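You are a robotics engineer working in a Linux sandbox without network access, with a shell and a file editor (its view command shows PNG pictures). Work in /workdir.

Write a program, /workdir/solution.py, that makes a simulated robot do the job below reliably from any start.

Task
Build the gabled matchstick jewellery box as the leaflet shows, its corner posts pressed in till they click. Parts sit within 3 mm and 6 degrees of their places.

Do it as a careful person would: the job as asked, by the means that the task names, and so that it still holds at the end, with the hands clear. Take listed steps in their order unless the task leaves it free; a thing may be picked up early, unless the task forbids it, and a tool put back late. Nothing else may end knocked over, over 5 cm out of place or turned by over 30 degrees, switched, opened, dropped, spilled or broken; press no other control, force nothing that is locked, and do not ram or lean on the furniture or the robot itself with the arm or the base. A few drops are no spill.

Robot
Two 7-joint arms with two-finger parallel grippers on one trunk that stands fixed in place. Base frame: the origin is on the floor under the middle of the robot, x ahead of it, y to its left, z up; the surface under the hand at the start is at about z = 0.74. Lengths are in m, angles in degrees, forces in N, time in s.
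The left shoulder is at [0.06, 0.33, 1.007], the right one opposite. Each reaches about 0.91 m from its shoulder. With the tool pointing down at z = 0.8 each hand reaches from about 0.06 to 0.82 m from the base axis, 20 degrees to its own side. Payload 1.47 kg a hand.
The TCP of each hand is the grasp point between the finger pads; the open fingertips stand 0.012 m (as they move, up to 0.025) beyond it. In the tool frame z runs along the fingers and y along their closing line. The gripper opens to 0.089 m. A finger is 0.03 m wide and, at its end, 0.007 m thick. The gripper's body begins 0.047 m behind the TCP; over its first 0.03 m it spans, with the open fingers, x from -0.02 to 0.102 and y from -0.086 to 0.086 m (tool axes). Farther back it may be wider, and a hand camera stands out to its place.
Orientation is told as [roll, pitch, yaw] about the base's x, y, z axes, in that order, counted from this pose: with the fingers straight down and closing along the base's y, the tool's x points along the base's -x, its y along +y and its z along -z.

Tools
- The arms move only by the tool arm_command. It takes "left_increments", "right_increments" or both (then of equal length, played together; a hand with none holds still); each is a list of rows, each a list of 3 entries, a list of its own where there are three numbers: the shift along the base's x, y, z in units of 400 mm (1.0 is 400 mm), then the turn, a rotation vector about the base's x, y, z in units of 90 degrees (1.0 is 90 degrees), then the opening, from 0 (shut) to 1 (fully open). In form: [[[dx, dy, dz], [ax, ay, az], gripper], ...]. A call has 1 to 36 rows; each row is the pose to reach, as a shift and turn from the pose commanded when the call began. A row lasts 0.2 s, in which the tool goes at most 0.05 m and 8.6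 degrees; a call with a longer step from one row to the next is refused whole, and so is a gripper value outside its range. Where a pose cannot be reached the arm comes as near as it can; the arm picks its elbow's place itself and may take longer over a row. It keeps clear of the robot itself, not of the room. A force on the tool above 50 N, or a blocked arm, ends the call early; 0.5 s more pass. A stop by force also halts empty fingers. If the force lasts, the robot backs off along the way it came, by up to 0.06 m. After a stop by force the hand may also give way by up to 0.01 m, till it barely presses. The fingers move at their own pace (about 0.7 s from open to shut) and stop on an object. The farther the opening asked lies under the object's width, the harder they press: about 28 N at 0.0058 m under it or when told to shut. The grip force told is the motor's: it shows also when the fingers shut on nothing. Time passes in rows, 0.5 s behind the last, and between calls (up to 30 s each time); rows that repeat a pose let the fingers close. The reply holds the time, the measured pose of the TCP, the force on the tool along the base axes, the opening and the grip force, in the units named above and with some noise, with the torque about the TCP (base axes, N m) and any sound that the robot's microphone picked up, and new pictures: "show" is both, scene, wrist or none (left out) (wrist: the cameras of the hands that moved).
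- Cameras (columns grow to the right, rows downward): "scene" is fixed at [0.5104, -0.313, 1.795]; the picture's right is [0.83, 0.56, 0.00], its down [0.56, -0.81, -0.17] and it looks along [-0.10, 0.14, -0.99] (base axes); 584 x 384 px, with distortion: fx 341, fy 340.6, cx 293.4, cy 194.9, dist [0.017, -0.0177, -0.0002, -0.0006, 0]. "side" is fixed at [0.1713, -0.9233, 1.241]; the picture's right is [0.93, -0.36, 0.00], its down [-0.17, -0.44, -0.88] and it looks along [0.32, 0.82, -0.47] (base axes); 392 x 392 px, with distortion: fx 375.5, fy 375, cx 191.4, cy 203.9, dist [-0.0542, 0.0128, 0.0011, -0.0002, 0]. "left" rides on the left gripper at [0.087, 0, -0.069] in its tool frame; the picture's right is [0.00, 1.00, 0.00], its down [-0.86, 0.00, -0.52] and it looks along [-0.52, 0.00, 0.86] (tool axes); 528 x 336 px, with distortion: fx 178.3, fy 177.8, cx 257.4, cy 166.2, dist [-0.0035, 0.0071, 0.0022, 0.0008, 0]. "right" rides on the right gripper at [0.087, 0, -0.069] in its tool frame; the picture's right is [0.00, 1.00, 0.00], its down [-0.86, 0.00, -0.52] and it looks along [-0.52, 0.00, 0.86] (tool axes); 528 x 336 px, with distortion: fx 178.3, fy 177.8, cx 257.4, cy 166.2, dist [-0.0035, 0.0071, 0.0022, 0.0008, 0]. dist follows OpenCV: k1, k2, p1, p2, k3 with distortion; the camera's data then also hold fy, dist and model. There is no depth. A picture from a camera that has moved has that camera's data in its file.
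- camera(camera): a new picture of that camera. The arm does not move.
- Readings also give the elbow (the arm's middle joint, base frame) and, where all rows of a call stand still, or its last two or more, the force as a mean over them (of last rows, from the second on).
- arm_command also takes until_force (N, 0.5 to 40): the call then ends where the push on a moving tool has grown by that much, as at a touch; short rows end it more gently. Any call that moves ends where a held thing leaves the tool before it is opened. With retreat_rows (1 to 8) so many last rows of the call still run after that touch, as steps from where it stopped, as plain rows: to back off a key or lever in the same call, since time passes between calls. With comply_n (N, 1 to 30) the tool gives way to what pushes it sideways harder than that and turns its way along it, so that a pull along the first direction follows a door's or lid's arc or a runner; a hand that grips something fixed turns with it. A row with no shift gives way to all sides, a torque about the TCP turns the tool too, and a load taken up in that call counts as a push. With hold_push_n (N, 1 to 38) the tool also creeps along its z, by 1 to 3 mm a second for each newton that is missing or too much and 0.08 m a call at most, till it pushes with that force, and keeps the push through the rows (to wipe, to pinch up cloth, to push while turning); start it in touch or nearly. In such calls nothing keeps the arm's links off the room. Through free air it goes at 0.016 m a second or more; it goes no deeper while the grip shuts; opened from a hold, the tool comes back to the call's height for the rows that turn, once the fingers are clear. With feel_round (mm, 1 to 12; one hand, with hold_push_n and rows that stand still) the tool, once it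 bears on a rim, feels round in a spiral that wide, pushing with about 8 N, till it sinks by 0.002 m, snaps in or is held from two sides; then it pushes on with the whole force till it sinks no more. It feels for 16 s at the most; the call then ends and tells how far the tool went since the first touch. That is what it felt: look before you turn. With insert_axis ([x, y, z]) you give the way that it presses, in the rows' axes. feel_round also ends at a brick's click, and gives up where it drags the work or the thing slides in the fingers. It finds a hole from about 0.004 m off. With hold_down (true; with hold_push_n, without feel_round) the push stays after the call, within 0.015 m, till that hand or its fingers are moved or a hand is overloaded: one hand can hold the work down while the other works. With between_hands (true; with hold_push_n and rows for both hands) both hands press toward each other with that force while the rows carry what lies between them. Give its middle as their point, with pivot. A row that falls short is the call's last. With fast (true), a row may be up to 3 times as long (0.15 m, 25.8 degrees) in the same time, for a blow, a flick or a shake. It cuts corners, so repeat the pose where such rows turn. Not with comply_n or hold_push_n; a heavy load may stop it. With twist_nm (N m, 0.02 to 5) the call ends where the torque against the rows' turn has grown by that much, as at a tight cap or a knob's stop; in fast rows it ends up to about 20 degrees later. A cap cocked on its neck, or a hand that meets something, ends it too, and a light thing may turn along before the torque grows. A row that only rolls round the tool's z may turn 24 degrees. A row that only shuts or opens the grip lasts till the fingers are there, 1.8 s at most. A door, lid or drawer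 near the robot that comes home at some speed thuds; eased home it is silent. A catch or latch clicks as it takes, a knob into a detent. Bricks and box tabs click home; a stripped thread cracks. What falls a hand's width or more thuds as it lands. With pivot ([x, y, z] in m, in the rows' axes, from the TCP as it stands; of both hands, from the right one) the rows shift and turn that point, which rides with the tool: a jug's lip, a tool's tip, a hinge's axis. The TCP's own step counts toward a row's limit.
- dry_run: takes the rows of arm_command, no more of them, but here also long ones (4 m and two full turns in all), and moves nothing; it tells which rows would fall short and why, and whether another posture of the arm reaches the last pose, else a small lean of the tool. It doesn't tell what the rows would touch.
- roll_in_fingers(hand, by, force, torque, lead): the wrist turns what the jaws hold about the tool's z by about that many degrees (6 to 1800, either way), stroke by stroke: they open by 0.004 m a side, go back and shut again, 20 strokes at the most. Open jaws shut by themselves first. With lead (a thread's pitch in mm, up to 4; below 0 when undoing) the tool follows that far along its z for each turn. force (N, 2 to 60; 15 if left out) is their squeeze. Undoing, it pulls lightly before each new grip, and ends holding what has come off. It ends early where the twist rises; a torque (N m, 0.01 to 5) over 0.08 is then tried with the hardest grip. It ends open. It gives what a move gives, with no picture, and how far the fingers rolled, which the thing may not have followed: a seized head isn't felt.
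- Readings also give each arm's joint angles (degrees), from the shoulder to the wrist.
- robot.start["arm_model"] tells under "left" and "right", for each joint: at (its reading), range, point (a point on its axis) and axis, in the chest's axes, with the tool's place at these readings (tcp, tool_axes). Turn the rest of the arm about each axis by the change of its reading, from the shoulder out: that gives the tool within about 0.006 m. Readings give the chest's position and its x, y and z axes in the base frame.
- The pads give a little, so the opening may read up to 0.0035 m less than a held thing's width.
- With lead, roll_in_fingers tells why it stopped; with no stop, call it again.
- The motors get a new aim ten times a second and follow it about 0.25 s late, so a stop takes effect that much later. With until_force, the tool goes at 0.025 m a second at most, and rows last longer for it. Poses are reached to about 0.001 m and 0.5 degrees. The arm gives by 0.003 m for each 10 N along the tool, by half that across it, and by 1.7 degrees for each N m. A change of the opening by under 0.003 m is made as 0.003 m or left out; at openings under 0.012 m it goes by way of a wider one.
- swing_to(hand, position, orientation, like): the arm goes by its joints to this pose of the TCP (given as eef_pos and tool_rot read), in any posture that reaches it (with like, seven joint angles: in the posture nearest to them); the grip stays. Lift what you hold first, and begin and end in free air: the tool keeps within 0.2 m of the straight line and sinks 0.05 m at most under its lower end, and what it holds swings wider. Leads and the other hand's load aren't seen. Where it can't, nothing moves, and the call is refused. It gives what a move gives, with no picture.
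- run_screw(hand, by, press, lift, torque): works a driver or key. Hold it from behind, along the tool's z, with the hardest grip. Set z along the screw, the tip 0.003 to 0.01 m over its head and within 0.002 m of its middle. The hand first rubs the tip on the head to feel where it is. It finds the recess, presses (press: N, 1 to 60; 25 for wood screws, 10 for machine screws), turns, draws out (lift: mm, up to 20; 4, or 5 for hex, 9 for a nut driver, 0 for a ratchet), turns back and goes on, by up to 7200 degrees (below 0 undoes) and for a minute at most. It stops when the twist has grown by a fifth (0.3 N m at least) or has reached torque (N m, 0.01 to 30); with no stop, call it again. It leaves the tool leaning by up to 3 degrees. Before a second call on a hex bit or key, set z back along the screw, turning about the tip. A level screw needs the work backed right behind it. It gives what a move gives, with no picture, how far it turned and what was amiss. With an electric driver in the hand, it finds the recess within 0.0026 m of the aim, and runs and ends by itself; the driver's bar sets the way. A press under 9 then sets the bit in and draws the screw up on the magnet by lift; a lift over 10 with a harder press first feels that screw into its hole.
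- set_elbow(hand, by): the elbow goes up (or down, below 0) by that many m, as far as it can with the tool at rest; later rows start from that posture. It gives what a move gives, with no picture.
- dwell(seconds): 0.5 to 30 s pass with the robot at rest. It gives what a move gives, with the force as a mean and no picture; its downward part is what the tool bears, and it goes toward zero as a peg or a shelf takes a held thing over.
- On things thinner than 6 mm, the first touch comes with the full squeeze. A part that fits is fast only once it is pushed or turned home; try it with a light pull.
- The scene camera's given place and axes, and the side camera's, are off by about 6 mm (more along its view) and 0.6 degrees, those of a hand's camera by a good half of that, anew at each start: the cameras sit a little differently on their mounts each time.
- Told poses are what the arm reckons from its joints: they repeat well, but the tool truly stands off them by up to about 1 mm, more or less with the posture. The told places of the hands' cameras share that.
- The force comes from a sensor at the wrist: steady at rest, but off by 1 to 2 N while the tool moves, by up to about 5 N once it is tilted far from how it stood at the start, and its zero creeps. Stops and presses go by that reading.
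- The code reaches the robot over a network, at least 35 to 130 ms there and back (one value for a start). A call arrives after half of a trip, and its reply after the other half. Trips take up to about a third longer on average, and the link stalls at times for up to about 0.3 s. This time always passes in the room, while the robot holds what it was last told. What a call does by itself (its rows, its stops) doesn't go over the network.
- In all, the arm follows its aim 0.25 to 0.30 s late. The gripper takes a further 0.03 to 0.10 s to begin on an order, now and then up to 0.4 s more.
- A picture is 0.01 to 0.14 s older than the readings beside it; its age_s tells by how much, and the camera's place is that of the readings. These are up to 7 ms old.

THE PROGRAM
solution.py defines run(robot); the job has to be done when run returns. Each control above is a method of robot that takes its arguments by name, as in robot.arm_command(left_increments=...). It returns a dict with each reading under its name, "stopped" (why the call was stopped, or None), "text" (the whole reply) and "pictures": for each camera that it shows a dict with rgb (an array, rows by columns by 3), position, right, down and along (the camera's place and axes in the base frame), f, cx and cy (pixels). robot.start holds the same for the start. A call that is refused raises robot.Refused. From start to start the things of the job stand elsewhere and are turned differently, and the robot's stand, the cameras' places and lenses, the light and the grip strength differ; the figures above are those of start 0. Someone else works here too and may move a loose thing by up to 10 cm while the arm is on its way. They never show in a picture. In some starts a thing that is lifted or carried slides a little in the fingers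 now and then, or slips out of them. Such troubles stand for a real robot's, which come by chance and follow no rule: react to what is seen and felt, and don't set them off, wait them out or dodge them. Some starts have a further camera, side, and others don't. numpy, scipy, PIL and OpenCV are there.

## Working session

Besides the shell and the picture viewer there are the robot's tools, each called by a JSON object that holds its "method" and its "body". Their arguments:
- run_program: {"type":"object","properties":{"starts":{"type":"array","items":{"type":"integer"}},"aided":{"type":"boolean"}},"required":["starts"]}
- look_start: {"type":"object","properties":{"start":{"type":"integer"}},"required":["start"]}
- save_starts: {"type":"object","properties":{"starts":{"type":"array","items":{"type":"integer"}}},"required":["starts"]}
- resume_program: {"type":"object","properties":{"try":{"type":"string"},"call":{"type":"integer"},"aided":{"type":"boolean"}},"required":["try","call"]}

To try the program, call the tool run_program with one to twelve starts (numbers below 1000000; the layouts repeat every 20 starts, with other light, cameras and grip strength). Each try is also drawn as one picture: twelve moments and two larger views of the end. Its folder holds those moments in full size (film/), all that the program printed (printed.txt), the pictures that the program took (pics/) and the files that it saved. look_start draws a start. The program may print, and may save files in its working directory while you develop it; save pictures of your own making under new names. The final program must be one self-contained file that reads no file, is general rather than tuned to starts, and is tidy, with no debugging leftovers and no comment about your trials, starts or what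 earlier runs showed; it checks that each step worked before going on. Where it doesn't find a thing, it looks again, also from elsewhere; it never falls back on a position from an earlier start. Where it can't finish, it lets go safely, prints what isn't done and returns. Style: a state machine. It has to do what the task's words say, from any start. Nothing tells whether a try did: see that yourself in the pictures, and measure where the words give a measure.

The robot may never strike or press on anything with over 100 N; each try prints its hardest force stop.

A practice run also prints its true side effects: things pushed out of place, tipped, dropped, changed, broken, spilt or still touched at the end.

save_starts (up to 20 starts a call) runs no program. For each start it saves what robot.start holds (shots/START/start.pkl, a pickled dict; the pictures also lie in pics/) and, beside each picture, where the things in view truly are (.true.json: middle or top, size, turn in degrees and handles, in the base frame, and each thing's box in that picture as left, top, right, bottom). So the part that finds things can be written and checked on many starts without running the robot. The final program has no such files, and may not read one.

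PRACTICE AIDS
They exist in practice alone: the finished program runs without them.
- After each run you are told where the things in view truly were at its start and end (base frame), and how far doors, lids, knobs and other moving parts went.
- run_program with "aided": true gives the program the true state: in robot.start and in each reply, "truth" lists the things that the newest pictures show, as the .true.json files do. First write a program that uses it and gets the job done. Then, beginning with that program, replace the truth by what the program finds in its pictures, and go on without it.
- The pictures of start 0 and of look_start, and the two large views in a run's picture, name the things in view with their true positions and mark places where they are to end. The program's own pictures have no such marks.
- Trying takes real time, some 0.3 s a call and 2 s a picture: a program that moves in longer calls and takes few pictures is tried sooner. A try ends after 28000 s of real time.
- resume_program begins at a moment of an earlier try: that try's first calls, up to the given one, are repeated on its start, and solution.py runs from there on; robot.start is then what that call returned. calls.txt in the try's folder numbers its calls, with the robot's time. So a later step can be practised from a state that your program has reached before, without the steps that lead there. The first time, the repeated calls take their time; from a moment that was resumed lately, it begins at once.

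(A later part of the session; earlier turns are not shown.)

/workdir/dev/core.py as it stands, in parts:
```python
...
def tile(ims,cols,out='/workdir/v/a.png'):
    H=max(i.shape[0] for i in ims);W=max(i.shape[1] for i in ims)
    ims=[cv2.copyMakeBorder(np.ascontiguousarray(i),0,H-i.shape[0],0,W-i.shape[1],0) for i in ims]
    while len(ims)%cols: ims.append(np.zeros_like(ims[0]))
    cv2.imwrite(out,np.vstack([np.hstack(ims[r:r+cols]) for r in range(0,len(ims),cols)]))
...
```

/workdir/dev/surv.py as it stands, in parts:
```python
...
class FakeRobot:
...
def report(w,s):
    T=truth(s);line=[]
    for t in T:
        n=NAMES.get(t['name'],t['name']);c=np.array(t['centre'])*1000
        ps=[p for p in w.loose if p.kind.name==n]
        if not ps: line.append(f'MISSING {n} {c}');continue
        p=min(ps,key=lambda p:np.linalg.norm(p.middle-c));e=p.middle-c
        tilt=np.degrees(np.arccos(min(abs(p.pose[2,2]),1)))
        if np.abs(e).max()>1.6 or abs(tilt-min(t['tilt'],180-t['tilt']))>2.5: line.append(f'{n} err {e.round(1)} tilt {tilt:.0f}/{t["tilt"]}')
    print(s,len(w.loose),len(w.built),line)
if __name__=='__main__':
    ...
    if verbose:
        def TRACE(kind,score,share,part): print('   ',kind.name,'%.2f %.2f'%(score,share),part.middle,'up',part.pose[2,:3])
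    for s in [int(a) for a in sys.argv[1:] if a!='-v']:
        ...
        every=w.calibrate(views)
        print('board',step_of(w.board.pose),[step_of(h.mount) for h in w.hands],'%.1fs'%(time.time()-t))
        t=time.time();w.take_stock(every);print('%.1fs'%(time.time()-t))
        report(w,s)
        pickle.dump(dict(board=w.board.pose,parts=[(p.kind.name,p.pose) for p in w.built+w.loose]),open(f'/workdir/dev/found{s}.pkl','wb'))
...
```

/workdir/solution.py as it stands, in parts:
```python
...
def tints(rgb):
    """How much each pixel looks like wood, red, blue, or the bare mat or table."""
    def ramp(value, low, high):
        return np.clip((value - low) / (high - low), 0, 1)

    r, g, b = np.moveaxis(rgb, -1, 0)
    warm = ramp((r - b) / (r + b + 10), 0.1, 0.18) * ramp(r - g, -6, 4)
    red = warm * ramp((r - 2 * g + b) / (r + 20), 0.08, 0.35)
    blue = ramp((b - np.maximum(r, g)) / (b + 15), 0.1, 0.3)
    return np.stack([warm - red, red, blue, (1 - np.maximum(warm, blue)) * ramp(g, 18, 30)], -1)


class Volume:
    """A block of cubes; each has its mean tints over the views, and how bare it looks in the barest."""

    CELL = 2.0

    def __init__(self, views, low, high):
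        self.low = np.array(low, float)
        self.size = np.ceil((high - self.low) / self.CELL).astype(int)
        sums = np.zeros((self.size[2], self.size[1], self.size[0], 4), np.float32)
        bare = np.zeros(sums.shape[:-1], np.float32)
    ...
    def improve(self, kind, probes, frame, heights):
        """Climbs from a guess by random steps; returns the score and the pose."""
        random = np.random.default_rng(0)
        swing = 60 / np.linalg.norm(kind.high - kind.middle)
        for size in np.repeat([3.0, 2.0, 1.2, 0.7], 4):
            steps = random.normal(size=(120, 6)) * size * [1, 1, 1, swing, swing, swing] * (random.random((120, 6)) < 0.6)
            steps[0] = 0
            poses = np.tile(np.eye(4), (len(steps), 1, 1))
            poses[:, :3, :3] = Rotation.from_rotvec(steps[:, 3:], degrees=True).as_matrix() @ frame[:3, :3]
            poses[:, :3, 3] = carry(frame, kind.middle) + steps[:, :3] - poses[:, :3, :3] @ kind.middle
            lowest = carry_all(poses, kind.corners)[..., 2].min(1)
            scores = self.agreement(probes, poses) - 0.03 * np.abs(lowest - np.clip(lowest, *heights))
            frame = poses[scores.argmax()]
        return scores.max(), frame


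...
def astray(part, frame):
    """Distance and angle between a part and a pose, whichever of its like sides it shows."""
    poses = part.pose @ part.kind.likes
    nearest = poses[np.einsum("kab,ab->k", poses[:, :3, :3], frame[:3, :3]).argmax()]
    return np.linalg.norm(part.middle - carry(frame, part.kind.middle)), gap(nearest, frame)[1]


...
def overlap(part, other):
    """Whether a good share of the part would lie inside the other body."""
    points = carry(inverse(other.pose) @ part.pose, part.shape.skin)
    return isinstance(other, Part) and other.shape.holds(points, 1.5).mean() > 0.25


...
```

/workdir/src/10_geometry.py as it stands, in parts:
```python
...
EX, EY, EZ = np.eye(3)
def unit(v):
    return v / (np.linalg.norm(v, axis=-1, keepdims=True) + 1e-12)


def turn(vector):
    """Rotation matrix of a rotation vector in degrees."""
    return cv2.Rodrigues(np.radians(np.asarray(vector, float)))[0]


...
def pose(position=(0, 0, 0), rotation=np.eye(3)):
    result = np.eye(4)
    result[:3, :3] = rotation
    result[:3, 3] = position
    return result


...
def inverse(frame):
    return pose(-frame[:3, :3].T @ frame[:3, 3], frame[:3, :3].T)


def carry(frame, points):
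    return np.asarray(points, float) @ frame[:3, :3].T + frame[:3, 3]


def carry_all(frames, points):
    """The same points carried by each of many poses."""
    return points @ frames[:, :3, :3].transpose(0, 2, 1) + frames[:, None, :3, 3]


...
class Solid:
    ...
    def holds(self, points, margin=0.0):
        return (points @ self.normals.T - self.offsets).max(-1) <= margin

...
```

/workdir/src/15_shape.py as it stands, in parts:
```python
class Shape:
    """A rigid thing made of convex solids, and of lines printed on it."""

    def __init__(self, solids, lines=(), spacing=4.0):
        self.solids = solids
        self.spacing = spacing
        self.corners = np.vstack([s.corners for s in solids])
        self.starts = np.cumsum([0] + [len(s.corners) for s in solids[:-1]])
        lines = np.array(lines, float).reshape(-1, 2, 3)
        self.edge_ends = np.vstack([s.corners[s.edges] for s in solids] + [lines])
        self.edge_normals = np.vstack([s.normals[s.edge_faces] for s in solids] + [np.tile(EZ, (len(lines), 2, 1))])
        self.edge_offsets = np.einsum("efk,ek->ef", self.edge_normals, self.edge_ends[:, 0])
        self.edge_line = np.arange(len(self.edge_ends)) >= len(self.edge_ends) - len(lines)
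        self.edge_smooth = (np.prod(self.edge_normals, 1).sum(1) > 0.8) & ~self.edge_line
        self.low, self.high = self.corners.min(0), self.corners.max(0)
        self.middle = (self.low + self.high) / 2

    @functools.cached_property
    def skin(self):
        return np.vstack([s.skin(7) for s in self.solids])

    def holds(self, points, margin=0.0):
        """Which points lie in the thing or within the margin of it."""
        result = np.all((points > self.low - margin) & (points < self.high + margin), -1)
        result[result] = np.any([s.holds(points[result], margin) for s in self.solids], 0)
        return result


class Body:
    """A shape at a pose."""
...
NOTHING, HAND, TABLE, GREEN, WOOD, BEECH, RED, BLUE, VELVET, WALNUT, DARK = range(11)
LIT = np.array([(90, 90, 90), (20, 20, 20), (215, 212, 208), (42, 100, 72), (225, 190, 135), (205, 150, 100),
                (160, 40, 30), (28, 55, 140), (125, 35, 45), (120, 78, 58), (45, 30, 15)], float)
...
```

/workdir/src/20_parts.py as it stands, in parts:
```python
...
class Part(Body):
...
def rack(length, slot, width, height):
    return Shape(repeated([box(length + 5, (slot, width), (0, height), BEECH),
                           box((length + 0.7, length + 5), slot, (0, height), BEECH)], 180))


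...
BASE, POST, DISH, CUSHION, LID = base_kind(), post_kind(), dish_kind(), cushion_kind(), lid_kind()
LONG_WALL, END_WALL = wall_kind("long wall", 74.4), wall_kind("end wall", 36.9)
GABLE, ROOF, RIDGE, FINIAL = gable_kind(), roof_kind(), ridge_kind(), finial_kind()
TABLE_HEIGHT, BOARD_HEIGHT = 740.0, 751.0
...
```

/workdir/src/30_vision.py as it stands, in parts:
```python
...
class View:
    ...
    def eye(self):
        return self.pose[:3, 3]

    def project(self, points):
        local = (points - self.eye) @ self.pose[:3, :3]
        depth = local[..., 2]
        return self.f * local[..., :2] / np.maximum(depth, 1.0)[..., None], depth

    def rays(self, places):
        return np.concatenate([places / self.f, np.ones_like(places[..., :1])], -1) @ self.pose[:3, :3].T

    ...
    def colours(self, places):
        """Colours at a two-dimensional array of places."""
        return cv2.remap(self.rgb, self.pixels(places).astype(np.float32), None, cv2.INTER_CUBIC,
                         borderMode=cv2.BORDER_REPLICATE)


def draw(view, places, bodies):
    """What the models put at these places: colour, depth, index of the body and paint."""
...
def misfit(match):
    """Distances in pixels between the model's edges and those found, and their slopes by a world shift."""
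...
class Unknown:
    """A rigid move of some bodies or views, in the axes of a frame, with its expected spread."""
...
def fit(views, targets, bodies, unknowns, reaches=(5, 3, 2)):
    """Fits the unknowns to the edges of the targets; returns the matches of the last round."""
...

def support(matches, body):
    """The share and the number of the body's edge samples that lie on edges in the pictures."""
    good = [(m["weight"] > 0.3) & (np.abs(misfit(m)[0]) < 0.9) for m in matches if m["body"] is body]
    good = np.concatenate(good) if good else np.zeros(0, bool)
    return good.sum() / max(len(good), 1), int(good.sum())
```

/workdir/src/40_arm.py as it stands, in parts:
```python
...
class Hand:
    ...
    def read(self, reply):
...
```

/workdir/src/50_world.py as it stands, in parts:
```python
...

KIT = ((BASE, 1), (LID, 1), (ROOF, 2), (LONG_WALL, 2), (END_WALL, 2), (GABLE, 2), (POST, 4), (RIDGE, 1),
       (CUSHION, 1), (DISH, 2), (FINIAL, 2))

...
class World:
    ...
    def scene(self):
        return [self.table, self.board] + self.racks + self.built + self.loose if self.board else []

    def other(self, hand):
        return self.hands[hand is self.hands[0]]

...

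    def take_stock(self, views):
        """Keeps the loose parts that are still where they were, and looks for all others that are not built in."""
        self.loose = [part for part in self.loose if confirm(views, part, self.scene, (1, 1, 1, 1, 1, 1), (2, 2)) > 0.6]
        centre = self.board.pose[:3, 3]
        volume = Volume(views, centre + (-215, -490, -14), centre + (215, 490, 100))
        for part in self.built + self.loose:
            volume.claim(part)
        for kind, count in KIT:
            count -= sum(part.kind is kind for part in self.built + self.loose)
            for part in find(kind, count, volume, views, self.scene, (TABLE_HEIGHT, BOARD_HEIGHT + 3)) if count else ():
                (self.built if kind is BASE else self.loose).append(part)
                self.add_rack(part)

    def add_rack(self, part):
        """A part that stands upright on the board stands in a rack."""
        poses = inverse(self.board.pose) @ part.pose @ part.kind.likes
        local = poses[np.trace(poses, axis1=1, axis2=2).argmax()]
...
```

View /workdir/v/a.png

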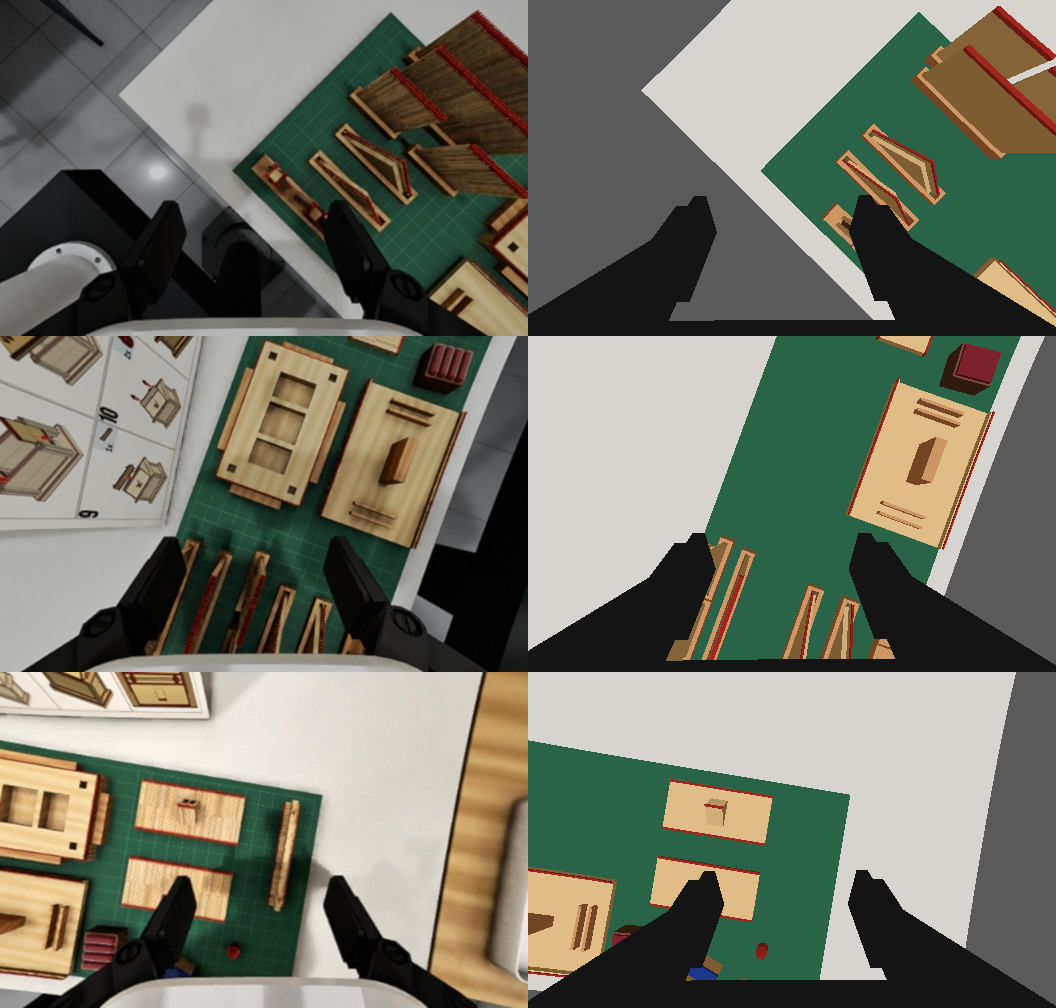

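```bash
cd /workdir && cat > src/35_finding.py <<'EOF'
# --------------------------------------------------------------------------
# Finding parts: several pictures vote on what fills each small cube of space.
# --------------------------------------------------------------------------

WOODEN, REDDISH, BLUISH, BARE = range(4)
TINT = np.full(len(LIT), WOODEN)
TINT[[RED, VELVET]], TINT[BLUE], TINT[[NOTHING, TABLE, GREEN]] = REDDISH, BLUISH, BARE
FLAT, FREE = np.array([3, 3, 0.1, 0.05, 0.05, 6]), np.array([3, 3, 3, 6, 6, 6])


def tints(rgb):
    """How much each pixel looks like wood, red, blue, or the bare mat or table."""
    def ramp(value, low, high):
        return np.clip((value - low) / (high - low), 0, 1)

    r, g, b = np.moveaxis(rgb, -1, 0)
    warm = ramp((r - b) / (r + b + 10), 0.1, 0.18) * ramp(r - g, -6, 4)
    red = warm * ramp((r - 2 * g + b) / (r + 20), 0.08, 0.35)
    blue = ramp((b - np.maximum(r, g)) / (b + 15), 0.1, 0.3)
    return np.stack([warm - red, red, blue, (1 - np.maximum(warm, blue)) * ramp(g, 12, 24)], -1)


class Stance:
    """A way for a kind of part to lie, with points that tell it: on its marks, its wood, inside it and around it."""

    def __init__(self, kind, rest):
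        def some(points, count):
            return points[random.permutation(len(points))[:count]] @ rest

        self.kind, self.rest = kind, rest
        self.racked = kind.rack is not None and rest[2, 2] > 0.99
        self.period = 360 / np.sum(kind.likes[:, :3, :3] @ rest[2] @ rest[2] > 0.99)
        solids = kind.solids + (kind.rack.solids if self.racked else [])
        corners = np.vstack([s.corners for s in solids]) @ rest.T
        low, high = corners.min(0), corners.max(0)
        self.foot, self.radius = low[2], np.linalg.norm(high[:2] - low[:2]) / 2
        xs, ys = [np.arange(low[k], high[k], 0.7) for k in (0, 1)]
        tops = np.array([s.tops(pose(rotation=rest), xs, ys) for s in solids])
        surface = np.dstack([*np.meshgrid(xs, ys, indexing="ij"), tops.max(0) - 0.7])
        tint = np.where(np.isfinite(surface[..., 2]), TINT[[s.paint for s in solids]][tops.argmax(0)], BARE)
        mark = BLUISH if (tint == BLUISH).any() else REDDISH
        random = np.random.default_rng(0)
        cloud = random.uniform(np.r_[low[:2] - 9, low[2] + 2], np.r_[high[:2] + 9, high[2] + 2], (8000, 3))
        outside = np.min([(cloud @ rest @ s.normals.T - s.offsets).max(1) for s in solids], 0)
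        hull = ConvexHull(kind.corners).equations
        around = (outside > 4) & (outside < 9) & ((cloud @ rest @ hull[:, :3].T + hull[:, 3]).max(1) > 3)
        self.probes = [(mark, some(surface[tint == mark], 50)), (WOODEN, some(surface[tint == WOODEN], 40)),
                       (BARE, some(cloud[outside < 0], 60)), (BARE, some(cloud[around], 70))]

    def score(self, mean):
        """How well the part is borne out, from 0 to 1, given the mean of a tint over some of its points."""
        mark, wood, inside, around = [mean(tint, points) if len(points) else 0.6 for tint, points in self.probes]
        return (0.3 + 0.7 * np.sqrt(mark)) * (0.4 + 0.6 * wood) * (1 - inside) ** 2 * (0.2 + 0.8 * around)


stance_of = functools.cache(lambda kind, index: Stance(kind, kind.rests[index]))


class Volume:
    """A block of cubes; each has its mean tints over the views, and how bare it looks in the barest."""

    CELL = 2.0

    def __init__(self, views, low, high):
        self.low = np.array(low, float)
        self.size = np.ceil((high - self.low) / self.CELL).astype(int)
        sums = np.zeros((self.size[2], self.size[1], self.size[0], 4), np.float32)
        bare = np.zeros(sums.shape[:-1], np.float32)
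        for view in views:
            places = np.stack(np.meshgrid(*[np.arange(n) for n in view.rgb.shape[1::-1]]), -1) - view.centre
            hands = cv2.dilate((draw(view, places[::4, ::4], view.hands)[2] >= 0).astype(np.uint8), np.ones((3, 3)))
            clear = view.inside(places) & (np.kron(hands, np.ones((4, 4)))[:len(places), :places.shape[1]] == 0)
            tint = tints(view.colours(places))
            weight = clear * np.maximum(-unit(view.rays(places))[..., 2] - 0.4, 0)
            votes = (np.dstack([tint[..., :BARE], np.ones_like(weight)]) * weight[..., None]).astype(np.float32)
            barest = cv2.erode((tint[..., BARE] * (weight > 0)).astype(np.float32), np.ones((3, 3)))
            lens = np.array([[view.f, 0, view.centre[0]], [0, view.f, view.centre[1]], [0, 0, 1]]) @ view.pose[:3, :3].T
            for k in range(self.size[2]):
                layer = lens @ np.column_stack([EX * self.CELL, EY * self.CELL,
                                                self.low + EZ * k * self.CELL - view.eye])
                warp = dict(M=layer, dsize=tuple(self.size[:2]), flags=cv2.INTER_LINEAR | cv2.WARP_INVERSE_MAP)
                sums[k] += cv2.warpPerspective(votes, **warp)
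                np.maximum(bare[k], cv2.warpPerspective(barest, **warp), out=bare[k])
        bare[sums[..., BARE] == 0] = 1
        sums /= np.maximum(sums[..., BARE:], 0.4)
        sums[..., BARE] = bare
        self.cubes = np.ascontiguousarray(np.moveaxis(sums, -1, 0))

    def at(self, tint, points):
        index = np.clip(((points - self.low) / self.CELL + 0.5).astype(np.int32), 0, self.size - 1)
        return self.cubes[tint][index[..., 2], index[..., 1], index[..., 0]]

    def claim(self, body):
        """Takes a known body out of the vote."""
        first = np.clip((body.corners.min(0) - 6 - self.low) // self.CELL, 0, self.size).astype(int)
        last = np.clip((body.corners.max(0) + 8 - self.low) // self.CELL, 0, self.size).astype(int)
        index = np.mgrid[first[0]:last[0], first[1]:last[1], first[2]:last[2]].reshape(3, -1).T
        x, y, z = index[body.shape.holds(carry(inverse(body.pose), self.low + index * self.CELL), 2.5)].T
        self.cubes[:BARE, z, y, x] = 0
        self.cubes[BARE, z, y, x] = np.maximum(self.cubes[BARE, z, y, x], 0.7)

    def guesses(self, stance, levels, count):
        """The best poses of a part that lies flat on one of these levels, by trying every place and turn."""
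        @functools.cache
        def layer(tint, k):
            sheet = self.cubes[tint, np.clip(k, 0, self.size[2] - 1)]
            sheet = sheet if tint == BARE else cv2.dilate(sheet, np.ones((3, 3)))
            return np.pad(sheet[::2, ::2], rim, constant_values=tint == BARE)

        def mean(tint, points):
            offsets = np.round(((points - middle) @ rotation.T + EZ * (height - self.low[2])) / self.CELL / (2, 2, 1))
            total = np.zeros((rows, columns), np.float32)
            for x, y, z in offsets.astype(int) + (rim, rim, 0):
                total += layer(tint, z)[y:y + rows, x:x + columns]
            return total / len(points)

        middle = stance.kind.middle
        rim = int(stance.radius / self.CELL / 2) + 8
        columns, rows = (self.size[:2] + 1) // 2
        peaks = []
        for level, yaw in itertools.product(levels, np.arange(0, stance.period, min(250 / stance.radius, 20))):
            rotation, height = turn(EZ * yaw) @ stance.rest, level - stance.foot + stance.rest[2] @ middle
            scores = stance.score(mean)
            for y, x in np.argwhere((scores == cv2.dilate(scores, np.ones((5, 5)))) & (scores > 0.08)):
                centre = np.r_[self.low[:2] + np.array([x, y]) * 2 * self.CELL, height]
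                peaks.append((scores[y, x], Part(stance.kind, pose(centre - rotation @ middle, rotation))))
        chosen = []
        for _, part in sorted(peaks, key=lambda peak: -peak[0])[:600]:
            if len(chosen) < count and not any(same(part, other, 12, 25) for other in chosen):
                chosen.append(part)
        return chosen

    def improve(self, stance, frame, freedom):
        """Climbs from a guess by random steps; returns the score and the pose."""
        random = np.random.default_rng(0)
        middle = stance.kind.middle
        scale = (freedom > 1) * np.repeat([1, 60 / stance.radius], 3)
        for size in np.repeat([3.0, 2.0, 1.2, 0.7], 3):
            steps = random.normal(size=(100, 6)) * size * scale * (random.random((100, 6)) < 0.6)
            steps[0] = 0
            poses = np.tile(np.eye(4), (len(steps), 1, 1))
            poses[:, :3, :3] = Rotation.from_rotvec(steps[:, 3:], degrees=True).as_matrix() @ frame[:3, :3]
            poses[:, :3, 3] = carry(frame, middle) + steps[:, :3] - poses[:, :3, :3] @ middle
            sunk = np.maximum(TABLE_HEIGHT - carry_all(poses, stance.kind.corners)[..., 2].min(1), 0)
            scores = stance.score(lambda tint, points: self.at(tint, carry_all(poses, points)).mean(1)) - 0.03 * sunk
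            frame = poses[scores.argmax()]
        return scores.max(), frame


def astray(part, frame):
    """Distance and angle between a part and a pose, whichever of its like sides it shows."""
    cosine = (np.einsum("kab,ab->k", (part.pose @ part.kind.likes)[:, :3, :3], frame[:3, :3]).max() - 1) / 2
    return np.linalg.norm(part.middle - carry(frame, part.kind.middle)), np.degrees(np.arccos(min(cosine, 1)))


def same(part, other, distance, angle):
    return all(np.array(astray(part, other.pose)) < (distance, angle))


def overlap(part, other):
    """Whether a good share of the part would lie inside the other body."""
    return other.shape.holds(carry(inverse(other.pose) @ part.pose, part.shape.skin), -0.5).mean() > 0.12


def confirm(views, bodies, scene, spread, reaches):
    """Fits some bodies, as one, to their edges in the views; returns the share of the edges that were found."""
    middle = bodies[0].middle
    nearest = sorted(views, key=lambda view: np.linalg.norm(view.eye - middle))[:4]
    others = [body for body in scene if body not in bodies]
    share, count = support(fit(nearest, bodies, others + bodies, [Unknown(bodies, spread, pose(middle))], reaches))
    return share * min(count / 20, 1)


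def gain(views, part, scene):
    """How much better the colours in the views are explained with the part than without it."""
    points = carry(part.pose, part.middle * 0 + part.kind.middle + (part.kind.skin - part.kind.middle) * 0.9)
    points = points[::max(len(points) // 300, 1)]
    gains = []
    for view in views:
        places, depth = view.project(points)
        places = places[(depth > 0) & view.inside(places)]
        if len(places):
            _, _, owner, paint = draw(view, places, [part] + scene + view.hands)
            before = draw(view, places, scene)[3]
            seen, rows = tints(view.colours(places[None])[0]), np.flatnonzero(owner == 0)
            gains += list(seen[rows, TINT[paint[rows]]] - seen[rows, TINT[before[rows]]])
    return np.sum(gains) / max(len(gains), 1)


def find(kind, count, volume, views, scene, levels, rests):
    """Up to `count` parts of a kind that are not yet in the scene, each followed by its rack if it has one."""
    tried = []
    for stance in [stance_of(kind, index) for index in rests]:
        guesses = volume.guesses(stance, [BOARD_HEIGHT] if stance.racked else levels, 2 * count + 3)
        for guess, freedom in itertools.product(guesses, [FLAT] if stance.racked else [FLAT, FREE]):
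            score, frame = volume.improve(stance, guess.pose, freedom)
            bodies = [Part(kind, frame)] + [Body(kind.rack, frame) for _ in range(stance.racked)]
            if score > 0.1 and not any(same(bodies[0], other[0], 2, 5) for _, other in tried):
                share = confirm(views, bodies, scene, freedom, (4, 3, 2, 1.5))
                better = gain(views, bodies[0], scene)
                merit = (share - 0.06 * (freedom is FREE)) * (0.3 + better)
                tried += [(merit, bodies)] * (share > 0.5 and merit > 0.2)
                TRACE(kind, score, share, better, bodies[0])
    found = []
    for _, bodies in sorted(tried, key=lambda entry: -entry[0]):
        if len(found) < count and not any(overlap(bodies[0], other) for other in scene + sum(found, [])):
            found.append(bodies)
    return found
EOF
python - <<'EOF'
s=open('/workdir/src/30_vision.py').read()
i=s.index('def support')
s=s[:i]+'''def support(matches, body=None):
    """The share and the number of the edge samples (of this body) that lie on edges in the pictures."""
    good = [(m["weight"] > 0.3) & (np.abs(misfit(m)[0]) < 0.9) for m in matches if body in (None, m["body"])]
    good = np.concatenate(good) if good else np.zeros(0, bool)
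    return good.sum() / max(len(good), 1), int(good.sum())


'''
open('/workdir/src/30_vision.py','w').write(s)
s=open('/workdir/src/50_world.py').read()
i=s.index('    def take_stock')
s=s[:i]+'''    def take_stock(self, views):
        """Keeps the loose parts that are still where they were, and looks for all others that are not built in."""
        self.loose = [part for part in self.loose if confirm(views, [part], self.scene, FREE / 4, (2, 2)) > 0.6]
        centre = self.board.pose[:3, 3]
        volume = Volume(views, centre + (-215, -490, -14), centre + (215, 490, 100))
        for body in self.scene[2:]:
            volume.claim(body)
        for kind, count in KIT:
            count -= sum(part.kind is kind for part in self.built + self.loose)
            rests = range(len(kind.rests) if kind is FINIAL else 1)
            for part, *rack in find(kind, count, volume, views, self.scene, (TABLE_HEIGHT, BOARD_HEIGHT), rests) if count else ():
                (self.built if kind is BASE else self.loose).append(part)
                self.racks += rack
                for body in [part] + rack:
                    volume.claim(body)
'''
s=s.replace("KIT = ((BASE, 1), (LID, 1), (ROOF, 2), (LONG_WALL, 2), (END_WALL, 2), (GABLE, 2), (POST, 4), (RIDGE, 1),\n       (CUSHION, 1), (DISH, 2), (FINIAL, 2))",
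"KIT = ((LID, 1), (BASE, 1), (ROOF, 2), (LONG_WALL, 2), (END_WALL, 2), (GABLE, 2), (POST, 4), (CUSHION, 1),\n       (DISH, 2), (RIDGE, 1), (FINIAL, 2))")
open('/workdir/src/50_world.py','w').write(s)
s=open('/workdir/dev/surv.py').read()
s=s.replace("def TRACE(kind,score,share,part): print('   ',kind.name,'%.2f %.2f'%(score,share),","def TRACE(kind,score,share,better,part): print('   ',kind.name,'%.2f %.2f %.2f'%(score,share,better),")
open('/workdir/dev/surv.py','w').write(s)
EOF
python dev/surv.py 0 -v > /tmp/o.txt 2>&1; head -1 /tmp/o.txt; for k in base lid roof long end gable post ridge; do grep "^    $k" /tmp/o.txt | head -6; done; tail -4 /tmp/o.txt
```

```text
board [ 496.67 -125.67  750.98   -0.01    0.      0.08] [array([1.34, 1.39, 2.43, 0.06, 0.31, 0.11]), array([ 0.75, -1.84, -5.13,  0.01, -0.33,  0.34])] 0.7s
  File "/workdir/src/35_finding.py", line 202, in find
    tried += [(merit, bodies)] * (share > 0.5 and merit > 0.2)
             ~~~~~~~~~~~~~~~~~~^~~~~~~~~~~~~~~~~~~~~~~~~~~~~~~
TypeError: can't multiply sequence by non-int of type 'numpy.bool'
```

```bash
cd /workdir && python - <<'EOF'
s=open('/workdir/src/35_finding.py').read()
s=s.replace('''                tried += [(merit, bodies)] * (share > 0.5 and merit > 0.2)
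''','''                if share > 0.5 and merit > 0.2:
                    tried.append((merit, bodies))
''').replace("part.middle * 0 + ","")
open('/workdir/src/35_finding.py','w').write(s)
EOF
python dev/surv.py 0 -v > /tmp/o.txt 2>&1; head -1 /tmp/o.txt; for k in base lid roof long end gable post ridge; do grep "^    $k" /tmp/o.txt | head -6; done; tail -4 /tmp/o.txt
```

```text
board [ 496.67 -125.67  750.98   -0.01    0.      0.08] [array([1.34, 1.39, 2.43, 0.06, 0.31, 0.11]), array([ 0.75, -1.84, -5.13,  0.01, -0.33,  0.34])] 0.6s
    base 0.56 0.94 0.95 [ 568.71 -125.46  758.97] up [ 0. -0.  1.]
    base 0.56 0.94 0.95 [ 568.75 -125.44  758.9 ] up [ 0.01 -0.    1.  ]
    base 0.38 0.17 0.88 [ 574.5  -126.79  748.01] up [-0.  0.  1.]
    base 0.58 0.94 0.95 [ 568.75 -125.44  758.91] up [ 0.01 -0.    1.  ]
    base 0.27 0.07 0.24 [ 541.85 -353.57  759.  ] up [ 0. -0.  1.]
    base 0.27 0.08 0.26 [ 541.71 -347.39  755.75] up [0.03 0.06 1.  ]
    lid 0.61 0.93 0.96 [ 411.38 -125.68  769.23] up [-0.  0.  1.]
    lid 0.64 0.93 0.96 [ 411.35 -125.68  769.1 ] up [-0. -0.  1.]
    lid 0.43 0.22 0.92 [ 575.94 -126.49  769.44] up [-0. -0.  1.]
    lid 0.52 0.22 0.94 [ 571.77 -121.14  774.69] up [-0.04  0.03  1.  ]
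    lid 0.45 0.54 0.93 [ 411.45 -149.44  769.23] up [-0.  0.  1.]
    lid 0.43 0.22 0.92 [ 575.94 -126.57  769.44] up [-0. -0.  1.]
    roof panel 0.72 0.90 0.89 [ 486.93 -350.81  762.11] up [0. 0. 1.]
    roof panel 0.77 0.90 0.89 [ 486.84 -350.79  762.11] up [0.01 0.   1.  ]
    roof panel 0.79 0.97 0.93 [ 486.95 -350.83  762.09] up [-0. -0.  1.]
    roof panel 0.68 0.98 0.94 [ 599.17 -350.91  762.45] up [-0.  0.  1.]
    roof panel 0.74 0.88 0.92 [ 599.29 -350.87  762.4 ] up [ 0. -0.  1.]
    roof panel 0.71 0.98 0.94 [ 598.8  -350.71  763.4 ] up [0. 0. 1.]
  File "/workdir/src/35_finding.py", line 197, in find
    bodies = [Part(kind, frame)] + [Body(kind.rack, frame) for _ in range(stance.racked)]
                                                                    ~~~~~^^^^^^^^^^^^^^^
TypeError: 'numpy.bool' object cannot be interpreted as an integer
```

```bash
cd /workdir && python - <<'EOF'
s=open('/workdir/src/35_finding.py').read()
s=s.replace('''        self.racked = kind.rack is not None and rest[2, 2] > 0.99
        self.period = 360 / np.sum(kind.likes[:, :3, :3] @ rest[2] @ rest[2] > 0.99)
''','''        self.racked = bool(kind.rack and rest[2, 2] > 0.99)
        self.period = max(360 / np.sum(kind.likes[:, :3, :3] @ rest[2] @ rest[2] > 0.99), 180 * self.racked)
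''')
open('/workdir/src/35_finding.py','w').write(s)
EOF
python dev/surv.py 0 -v > /tmp/o.txt 2>&1; for k in long end gable post ridge; do grep "^    $k" /tmp/o.txt | head -7; done; tail -2 /tmp/o.txt
```

```text
    long wall 0.70 0.79 0.90 [579.08 144.74 788.38] up [-0. -0.  1.]
    long wall 0.59 0.80 0.94 [626.38 144.8  788.3 ] up [ 0. -0.  1.]
    long wall 0.40 0.12 0.58 [373.36 145.35 788.3 ] up [ 0. -0.  1.]
    long wall 0.41 0.28 0.58 [378.4  196.51 788.28] up [ 0. -0.  1.]
    long wall 0.36 0.14 0.63 [373.97 169.83 788.3 ] up [ 0. -0.  1.]
    long wall 0.35 0.28 0.51 [378.06 128.33 788.28] up [-0.  0.  1.]
    long wall 0.41 0.28 0.51 [378.32 157.41 788.27] up [-0.  0.  1.]
    end wall 0.70 0.92 0.88 [532.33  89.49 788.24] up [-0. -0.  1.]
    end wall 0.63 0.80 0.74 [532.2  200.02 788.23] up [ 0. -0.  1.]
    end wall 0.39 0.29 0.63 [366.1  161.29 788.3 ] up [ 0. -0.  1.]
    end wall 0.39 0.23 0.48 [366.3  225.88 788.3 ] up [-0. -0.  1.]
    end wall 0.36 0.23 0.53 [366.4  108.24 788.3 ] up [-0. -0.  1.]
    end wall 0.36 0.19 0.59 [ 527.69 -491.83  788.29] up [0. 0. 1.]
    end wall 0.36 0.15 0.45 [366.5  208.69 788.3 ] up [-0. -0.  1.]
    gable 0.63 0.92 0.75 [483.   149.85 777.64] up [-0.  0.  1.]
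    gable 0.53 0.42 0.76 [488.97 150.11 777.7 ] up [-0.  0.  1.]
    gable 0.56 0.93 0.76 [431.18 149.76 777.62] up [ 0. -0.  1.]
    gable 0.44 0.46 0.80 [424.65 149.79 777.68] up [-0. -0.  1.]
    gable 0.33 0.16 0.64 [375.67 198.86 777.66] up [ 0. -0.  1.]
    gable 0.32 0.18 0.60 [368.22 157.47 777.66] up [-0. -0.  1.]
    gable 0.33 0.15 0.62 [374.86 153.46 777.7 ] up [-0.  0.  1.]
    post 0.59 0.58 0.76 [371.94 244.89 793.79] up [-0.  0.  1.]
    post 0.57 0.72 0.93 [372.13  88.43 793.81] up [-0. -0.  1.]
    post 0.59 0.70 0.75 [371.96 140.26 793.8 ] up [ 0. -0.  1.]
    post 0.59 0.62 0.85 [372.02 192.58 793.76] up [-0.  0.  1.]
    post 0.49 0.50 0.75 [372.1  100.73 793.8 ] up [0. 0. 1.]
    post 0.49 0.44 0.75 [371.94 180.03 793.81] up [-0.  0.  1.]
    ridge 0.40 0.96 0.88 [ 562.11 -494.48  767.75] up [0. 0. 1.]
    ridge 0.43 0.97 0.88 [ 561.89 -494.29  769.7 ] up [-0.   -0.01  1.  ]
    ridge 0.37 0.14 0.00 [641.95 146.46 756.71] up [-0. -0.  1.]
    ridge 0.40 0.12 0.35 [639.14 143.52 755.23] up [-0.02 -0.01  1.  ]
    ridge 0.32 0.26 0.99 [ 564.7  -491.64  756.7 ] up [-0. -0.  1.]
    ridge 0.44 0.98 0.88 [ 561.88 -494.25  769.79] up [-0.   -0.01  1.  ]
    ridge 0.30 0.27 0.01 [ 625.46 -352.17  756.7 ] up [-0. -0.  1.]
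18.8s
0 19 1 []
```

```bash
cd /workdir && python - <<'EOF'
s=open('/workdir/dev/surv.py').read()
s=s.replace("    print(s,len(w.loose)","""        if n in ('gable','roof panel') or (n=='finial' and t['tilt']>45): line.append('%s %.0f'%(n[0],(np.degrees(np.arctan2(p.pose[1,0],p.pose[0,0]) if n!='finial' else np.arctan2(p.pose[1,2],p.pose[0,2]))-t['yaw']+45)%360-45))
    print(s,len(w.loose)""")
s=s.replace("        print('board'","        if verbose: print('board'").replace("print('%.1fs'%(time.time()-t))\n        report","report").replace(";report",";report")
open('/workdir/dev/surv.py','w').write(s)
EOF
export OMP_NUM_THREADS=1 OPENBLAS_NUM_THREADS=1; (python dev/surv.py 0 1 2 4 6 8 11 > /tmp/o1.txt 2>&1 &  python dev/surv.py 12 13 15 16 17 19 > /tmp/o2.txt 2>&1; wait); cat /tmp/o1.txt /tmp/o2.txt
```

```text
0 19 1 ['g 180', 'g 180', 'r 270', 'r 270']
1 19 1 ['g 180', 'g 180', 'r 270', 'r 270', 'finial err [-108.5   73.1   16. ] tilt 1/90', 'f 11']
2 18 1 ['dish err [-20.3  67.9  -0.4] tilt 0/0', 'g 180', 'g 180', 'r 270', 'r 270', 'finial err [-0.5 -1.6  0.6] tilt 0/0', 'finial err [-0.3 -1.7  0.7] tilt 0/0', 'post err [ -1.  -52.4  -0.2] tilt 0/0']
4 19 1 ['g 180', 'g 180', 'r 270', 'r 270', 'f 94']
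6 19 1 ['g 180', 'g 180', 'r 270', 'r 270']
8 17 1 ['dish err [74.3 71.2  4.6] tilt 0/29', 'g 180', 'g 180', 'r 270', 'roof panel err [1.6 0.9 0.4] tilt 0/0', 'r 270', 'ridge err [ 1.9  0.2 -1.2] tilt 0/0', 'finial err [ 1.8 -0.2  0.5] tilt 0/0', 'finial err [1.9 0.2 0.6] tilt 0/0', 'post err [ -0.5 -51.2  -0.2] tilt 0/0']
11 19 1 ['cushion err [ 1.4 -1.2  4.4] tilt 14/21', 'g 180', 'g 180', 'r 270', 'r 270', 'finial err [81.7 79.5 15.7] tilt 2/90', 'f -26']
12 19 1 ['dish err [-95.8 144.5  -0.7] tilt 1/0', 'g 180', 'g 180', 'r 270', 'r 270', 'f 269', 'finial err [-228.2   95.1  -14.1] tilt 90/0']
13 19 1 ['dish err [-21.6 -92.6  -0.3] tilt 0/0', 'g 180', 'g 180', 'r 270', 'r 270', 'ridge err [ 0.3 -1.7 -1.2] tilt 0/0', 'finial err [-0.  -2.   0.6] tilt 0/0', 'finial err [-0.5 -2.  -0.1] tilt 90/90', 'f 91']
15 19 1 ['dish err [  54.7 -130.7   -0.4] tilt 0/0', 'g 180', 'g 180', 'r 269', 'r 270', 'f 272', 'finial err [-27.4 168.9 -14.1] tilt 90/0']
16 19 1 ['dish err [ -2.3 -72.3  -0.2] tilt 26/31', 'g 180', 'g 180', 'r 270', 'r 270']
17 19 1 ['dish err [ 1.2 -1.9 -0.4] tilt 17/18', 'dish err [ -45.8 -150.9   -4.4] tilt 17/0', 'g 180', 'g 180', 'r 270', 'r 270', 'ridge err [ 1.6 -0.1 -1.2] tilt 0/0', 'finial err [ 1.2 -0.6  1.3] tilt 6/0', 'post err [-1.8  0.1 -0.2] tilt 0/0']
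19 19 1 ['g 180', 'g 180', 'r 270', 'r 270', 'finial err [ -46.2 -130.7  -14.1] tilt 90/0', 'f 92']
```

```bash
cd /workdir && python - <<'EOF'
s=open('/workdir/src/15_shape.py').read()
s=s.replace('''    def holds(self, points, margin=0.0):
        """Which''','''    @functools.cached_property
    def core(self):
        points = np.vstack([s.middle + 0.8 * (s.skin(5) - s.middle) for s in self.solids])
        return points[np.random.default_rng(0).permutation(len(points))[:300]]

    def holds(self, points, margin=0.0):
        """Which''')
open('/workdir/src/15_shape.py','w').write(s)
s=open('/workdir/src/35_finding.py').read()
s=s.replace("part.shape.skin), -0.5).mean() > 0.12","part.shape.core)).mean() > 0.15")
s=s.replace('''    points = carry(part.pose, part.kind.middle + (part.kind.skin - part.kind.middle) * 0.9)
    points = points[::max(len(points) // 300, 1)]
''','''    points = carry(part.pose, part.shape.core)
''')
open('/workdir/src/35_finding.py','w').write(s)
s=open('/workdir/dev/surv.py').read()
s=s.replace("np.abs(e).max()>1.6","np.abs(e).max()>2.1").replace("if n in ('gable','roof panel') or (n=='finial' and t['tilt']>45): line.append(","if n in ('gable','roof panel') and abs((np.degrees(np.arctan2(p.pose[1,0],p.pose[0,0]))-t['yaw']-(180 if n=='gable' else 270)+180)%360-180)>3 or (n=='finial' and t['tilt']>45): line.append(")
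open('/workdir/dev/surv.py','w').write(s)
EOF
export OMP_NUM_THREADS=1 OPENBLAS_NUM_THREADS=1; (python dev/surv.py 0 1 2 4 6 8 11 > /tmp/o1.txt 2>&1 &  python dev/surv.py 12 13 15 16 17 19 > /tmp/o2.txt 2>&1; wait); cat /tmp/o1.txt /tmp/o2.txt;  python dev/surv.py 8 -v | grep -E "^    (post|dish)"
```

```text
0 19 1 []
1 19 1 ['f 93']
2 18 1 ['post err [ -1.  -52.4  -0.2] tilt 0/0']
4 19 1 ['f 94']
6 19 1 []
8 17 1 ['post err [ -0.5 -51.2  -0.2] tilt 0/0']
11 19 1 ['cushion err [ 1.4 -1.2  4.4] tilt 14/21', 'finial err [-0.8 -2.1  2.3] tilt 88/90', 'f 268']
12 19 1 ['f 269']
13 19 1 ['f 91']
15 19 1 ['f 272']
16 17 1 ['dish err [ -2.3 -72.3  -0.2] tilt 26/31']
17 19 1 ['finial err [ 1.2 -0.6  1.3] tilt 6/0']
19 19 1 ['finial err [ -51.4 -127.7   -3.1] tilt 90/0', 'f 92']
    post 0.54 0.49 0.77 [322.77 239.84 793.8 ] up [0. 0. 1.]
    post 0.60 0.67 0.88 [322.62 291.64 793.8 ] up [-0.  0.  1.]
    post 0.59 0.64 0.86 [322.49 343.79 793.76] up [-0. -0.  1.]
    post 0.53 0.49 0.75 [322.32 396.08 793.81] up [0. 0. 1.]
    post 0.50 0.44 0.64 [322.57 331.46 793.81] up [-0.  0.  1.]
    post 0.57 0.49 0.80 [322.77 239.84 793.8 ] up [-0. -0.  1.]
    post 0.53 0.49 0.75 [322.32 396.08 793.81] up [0. 0. 1.]
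    post 0.51 0.41 0.54 [322.69 252.16 793.8 ] up [-0.  0.  1.]
    dish 0.57 0.20 0.41 [ 277.74 -277.56  762.74] up [ 0. -0.  1.]
    dish 0.58 0.56 0.66 [ 276.58 -277.94  757.74] up [ 0.01 -0.44  0.9 ]
    dish 0.62 0.96 0.75 [ 349.32 -206.83  762.59] up [0. 0. 1.]
    dish 0.71 0.97 0.75 [ 349.32 -206.76  762.22] up [-0. -0.  1.]
    dish 0.44 0.51 0.32 [ 268.56 -277.7   751.75] up [0. 0. 1.]
    dish 0.59 0.29 0.43 [ 276.62 -278.36  759.42] up [ 0.02 -0.12  0.99]
    dish 0.56 0.20 0.42 [ 277.71 -277.51  762.74] up [ 0. -0.  1.]
    dish 0.58 0.88 0.67 [ 276.51 -277.81  757.4 ] up [ 0.01 -0.47  0.88]
    dish 0.71 0.97 0.75 [ 349.31 -206.76  762.25] up [-0. -0.  1.]
    dish 0.56 0.17 0.41 [ 277.7  -277.63  762.74] up [ 0. -0.  1.]
    dish 0.57 0.14 0.31 [ 274.36 -278.07  756.98] up [0.06 0.15 0.99]
    dish 0.33 0.13 0.01 [ 269.36 -288.77  762.74] up [-0.  0.  1.]
    dish 0.49 0.34 0.23 [ 269.81 -287.61  759.57] up [0.44 0.03 0.9 ]
```

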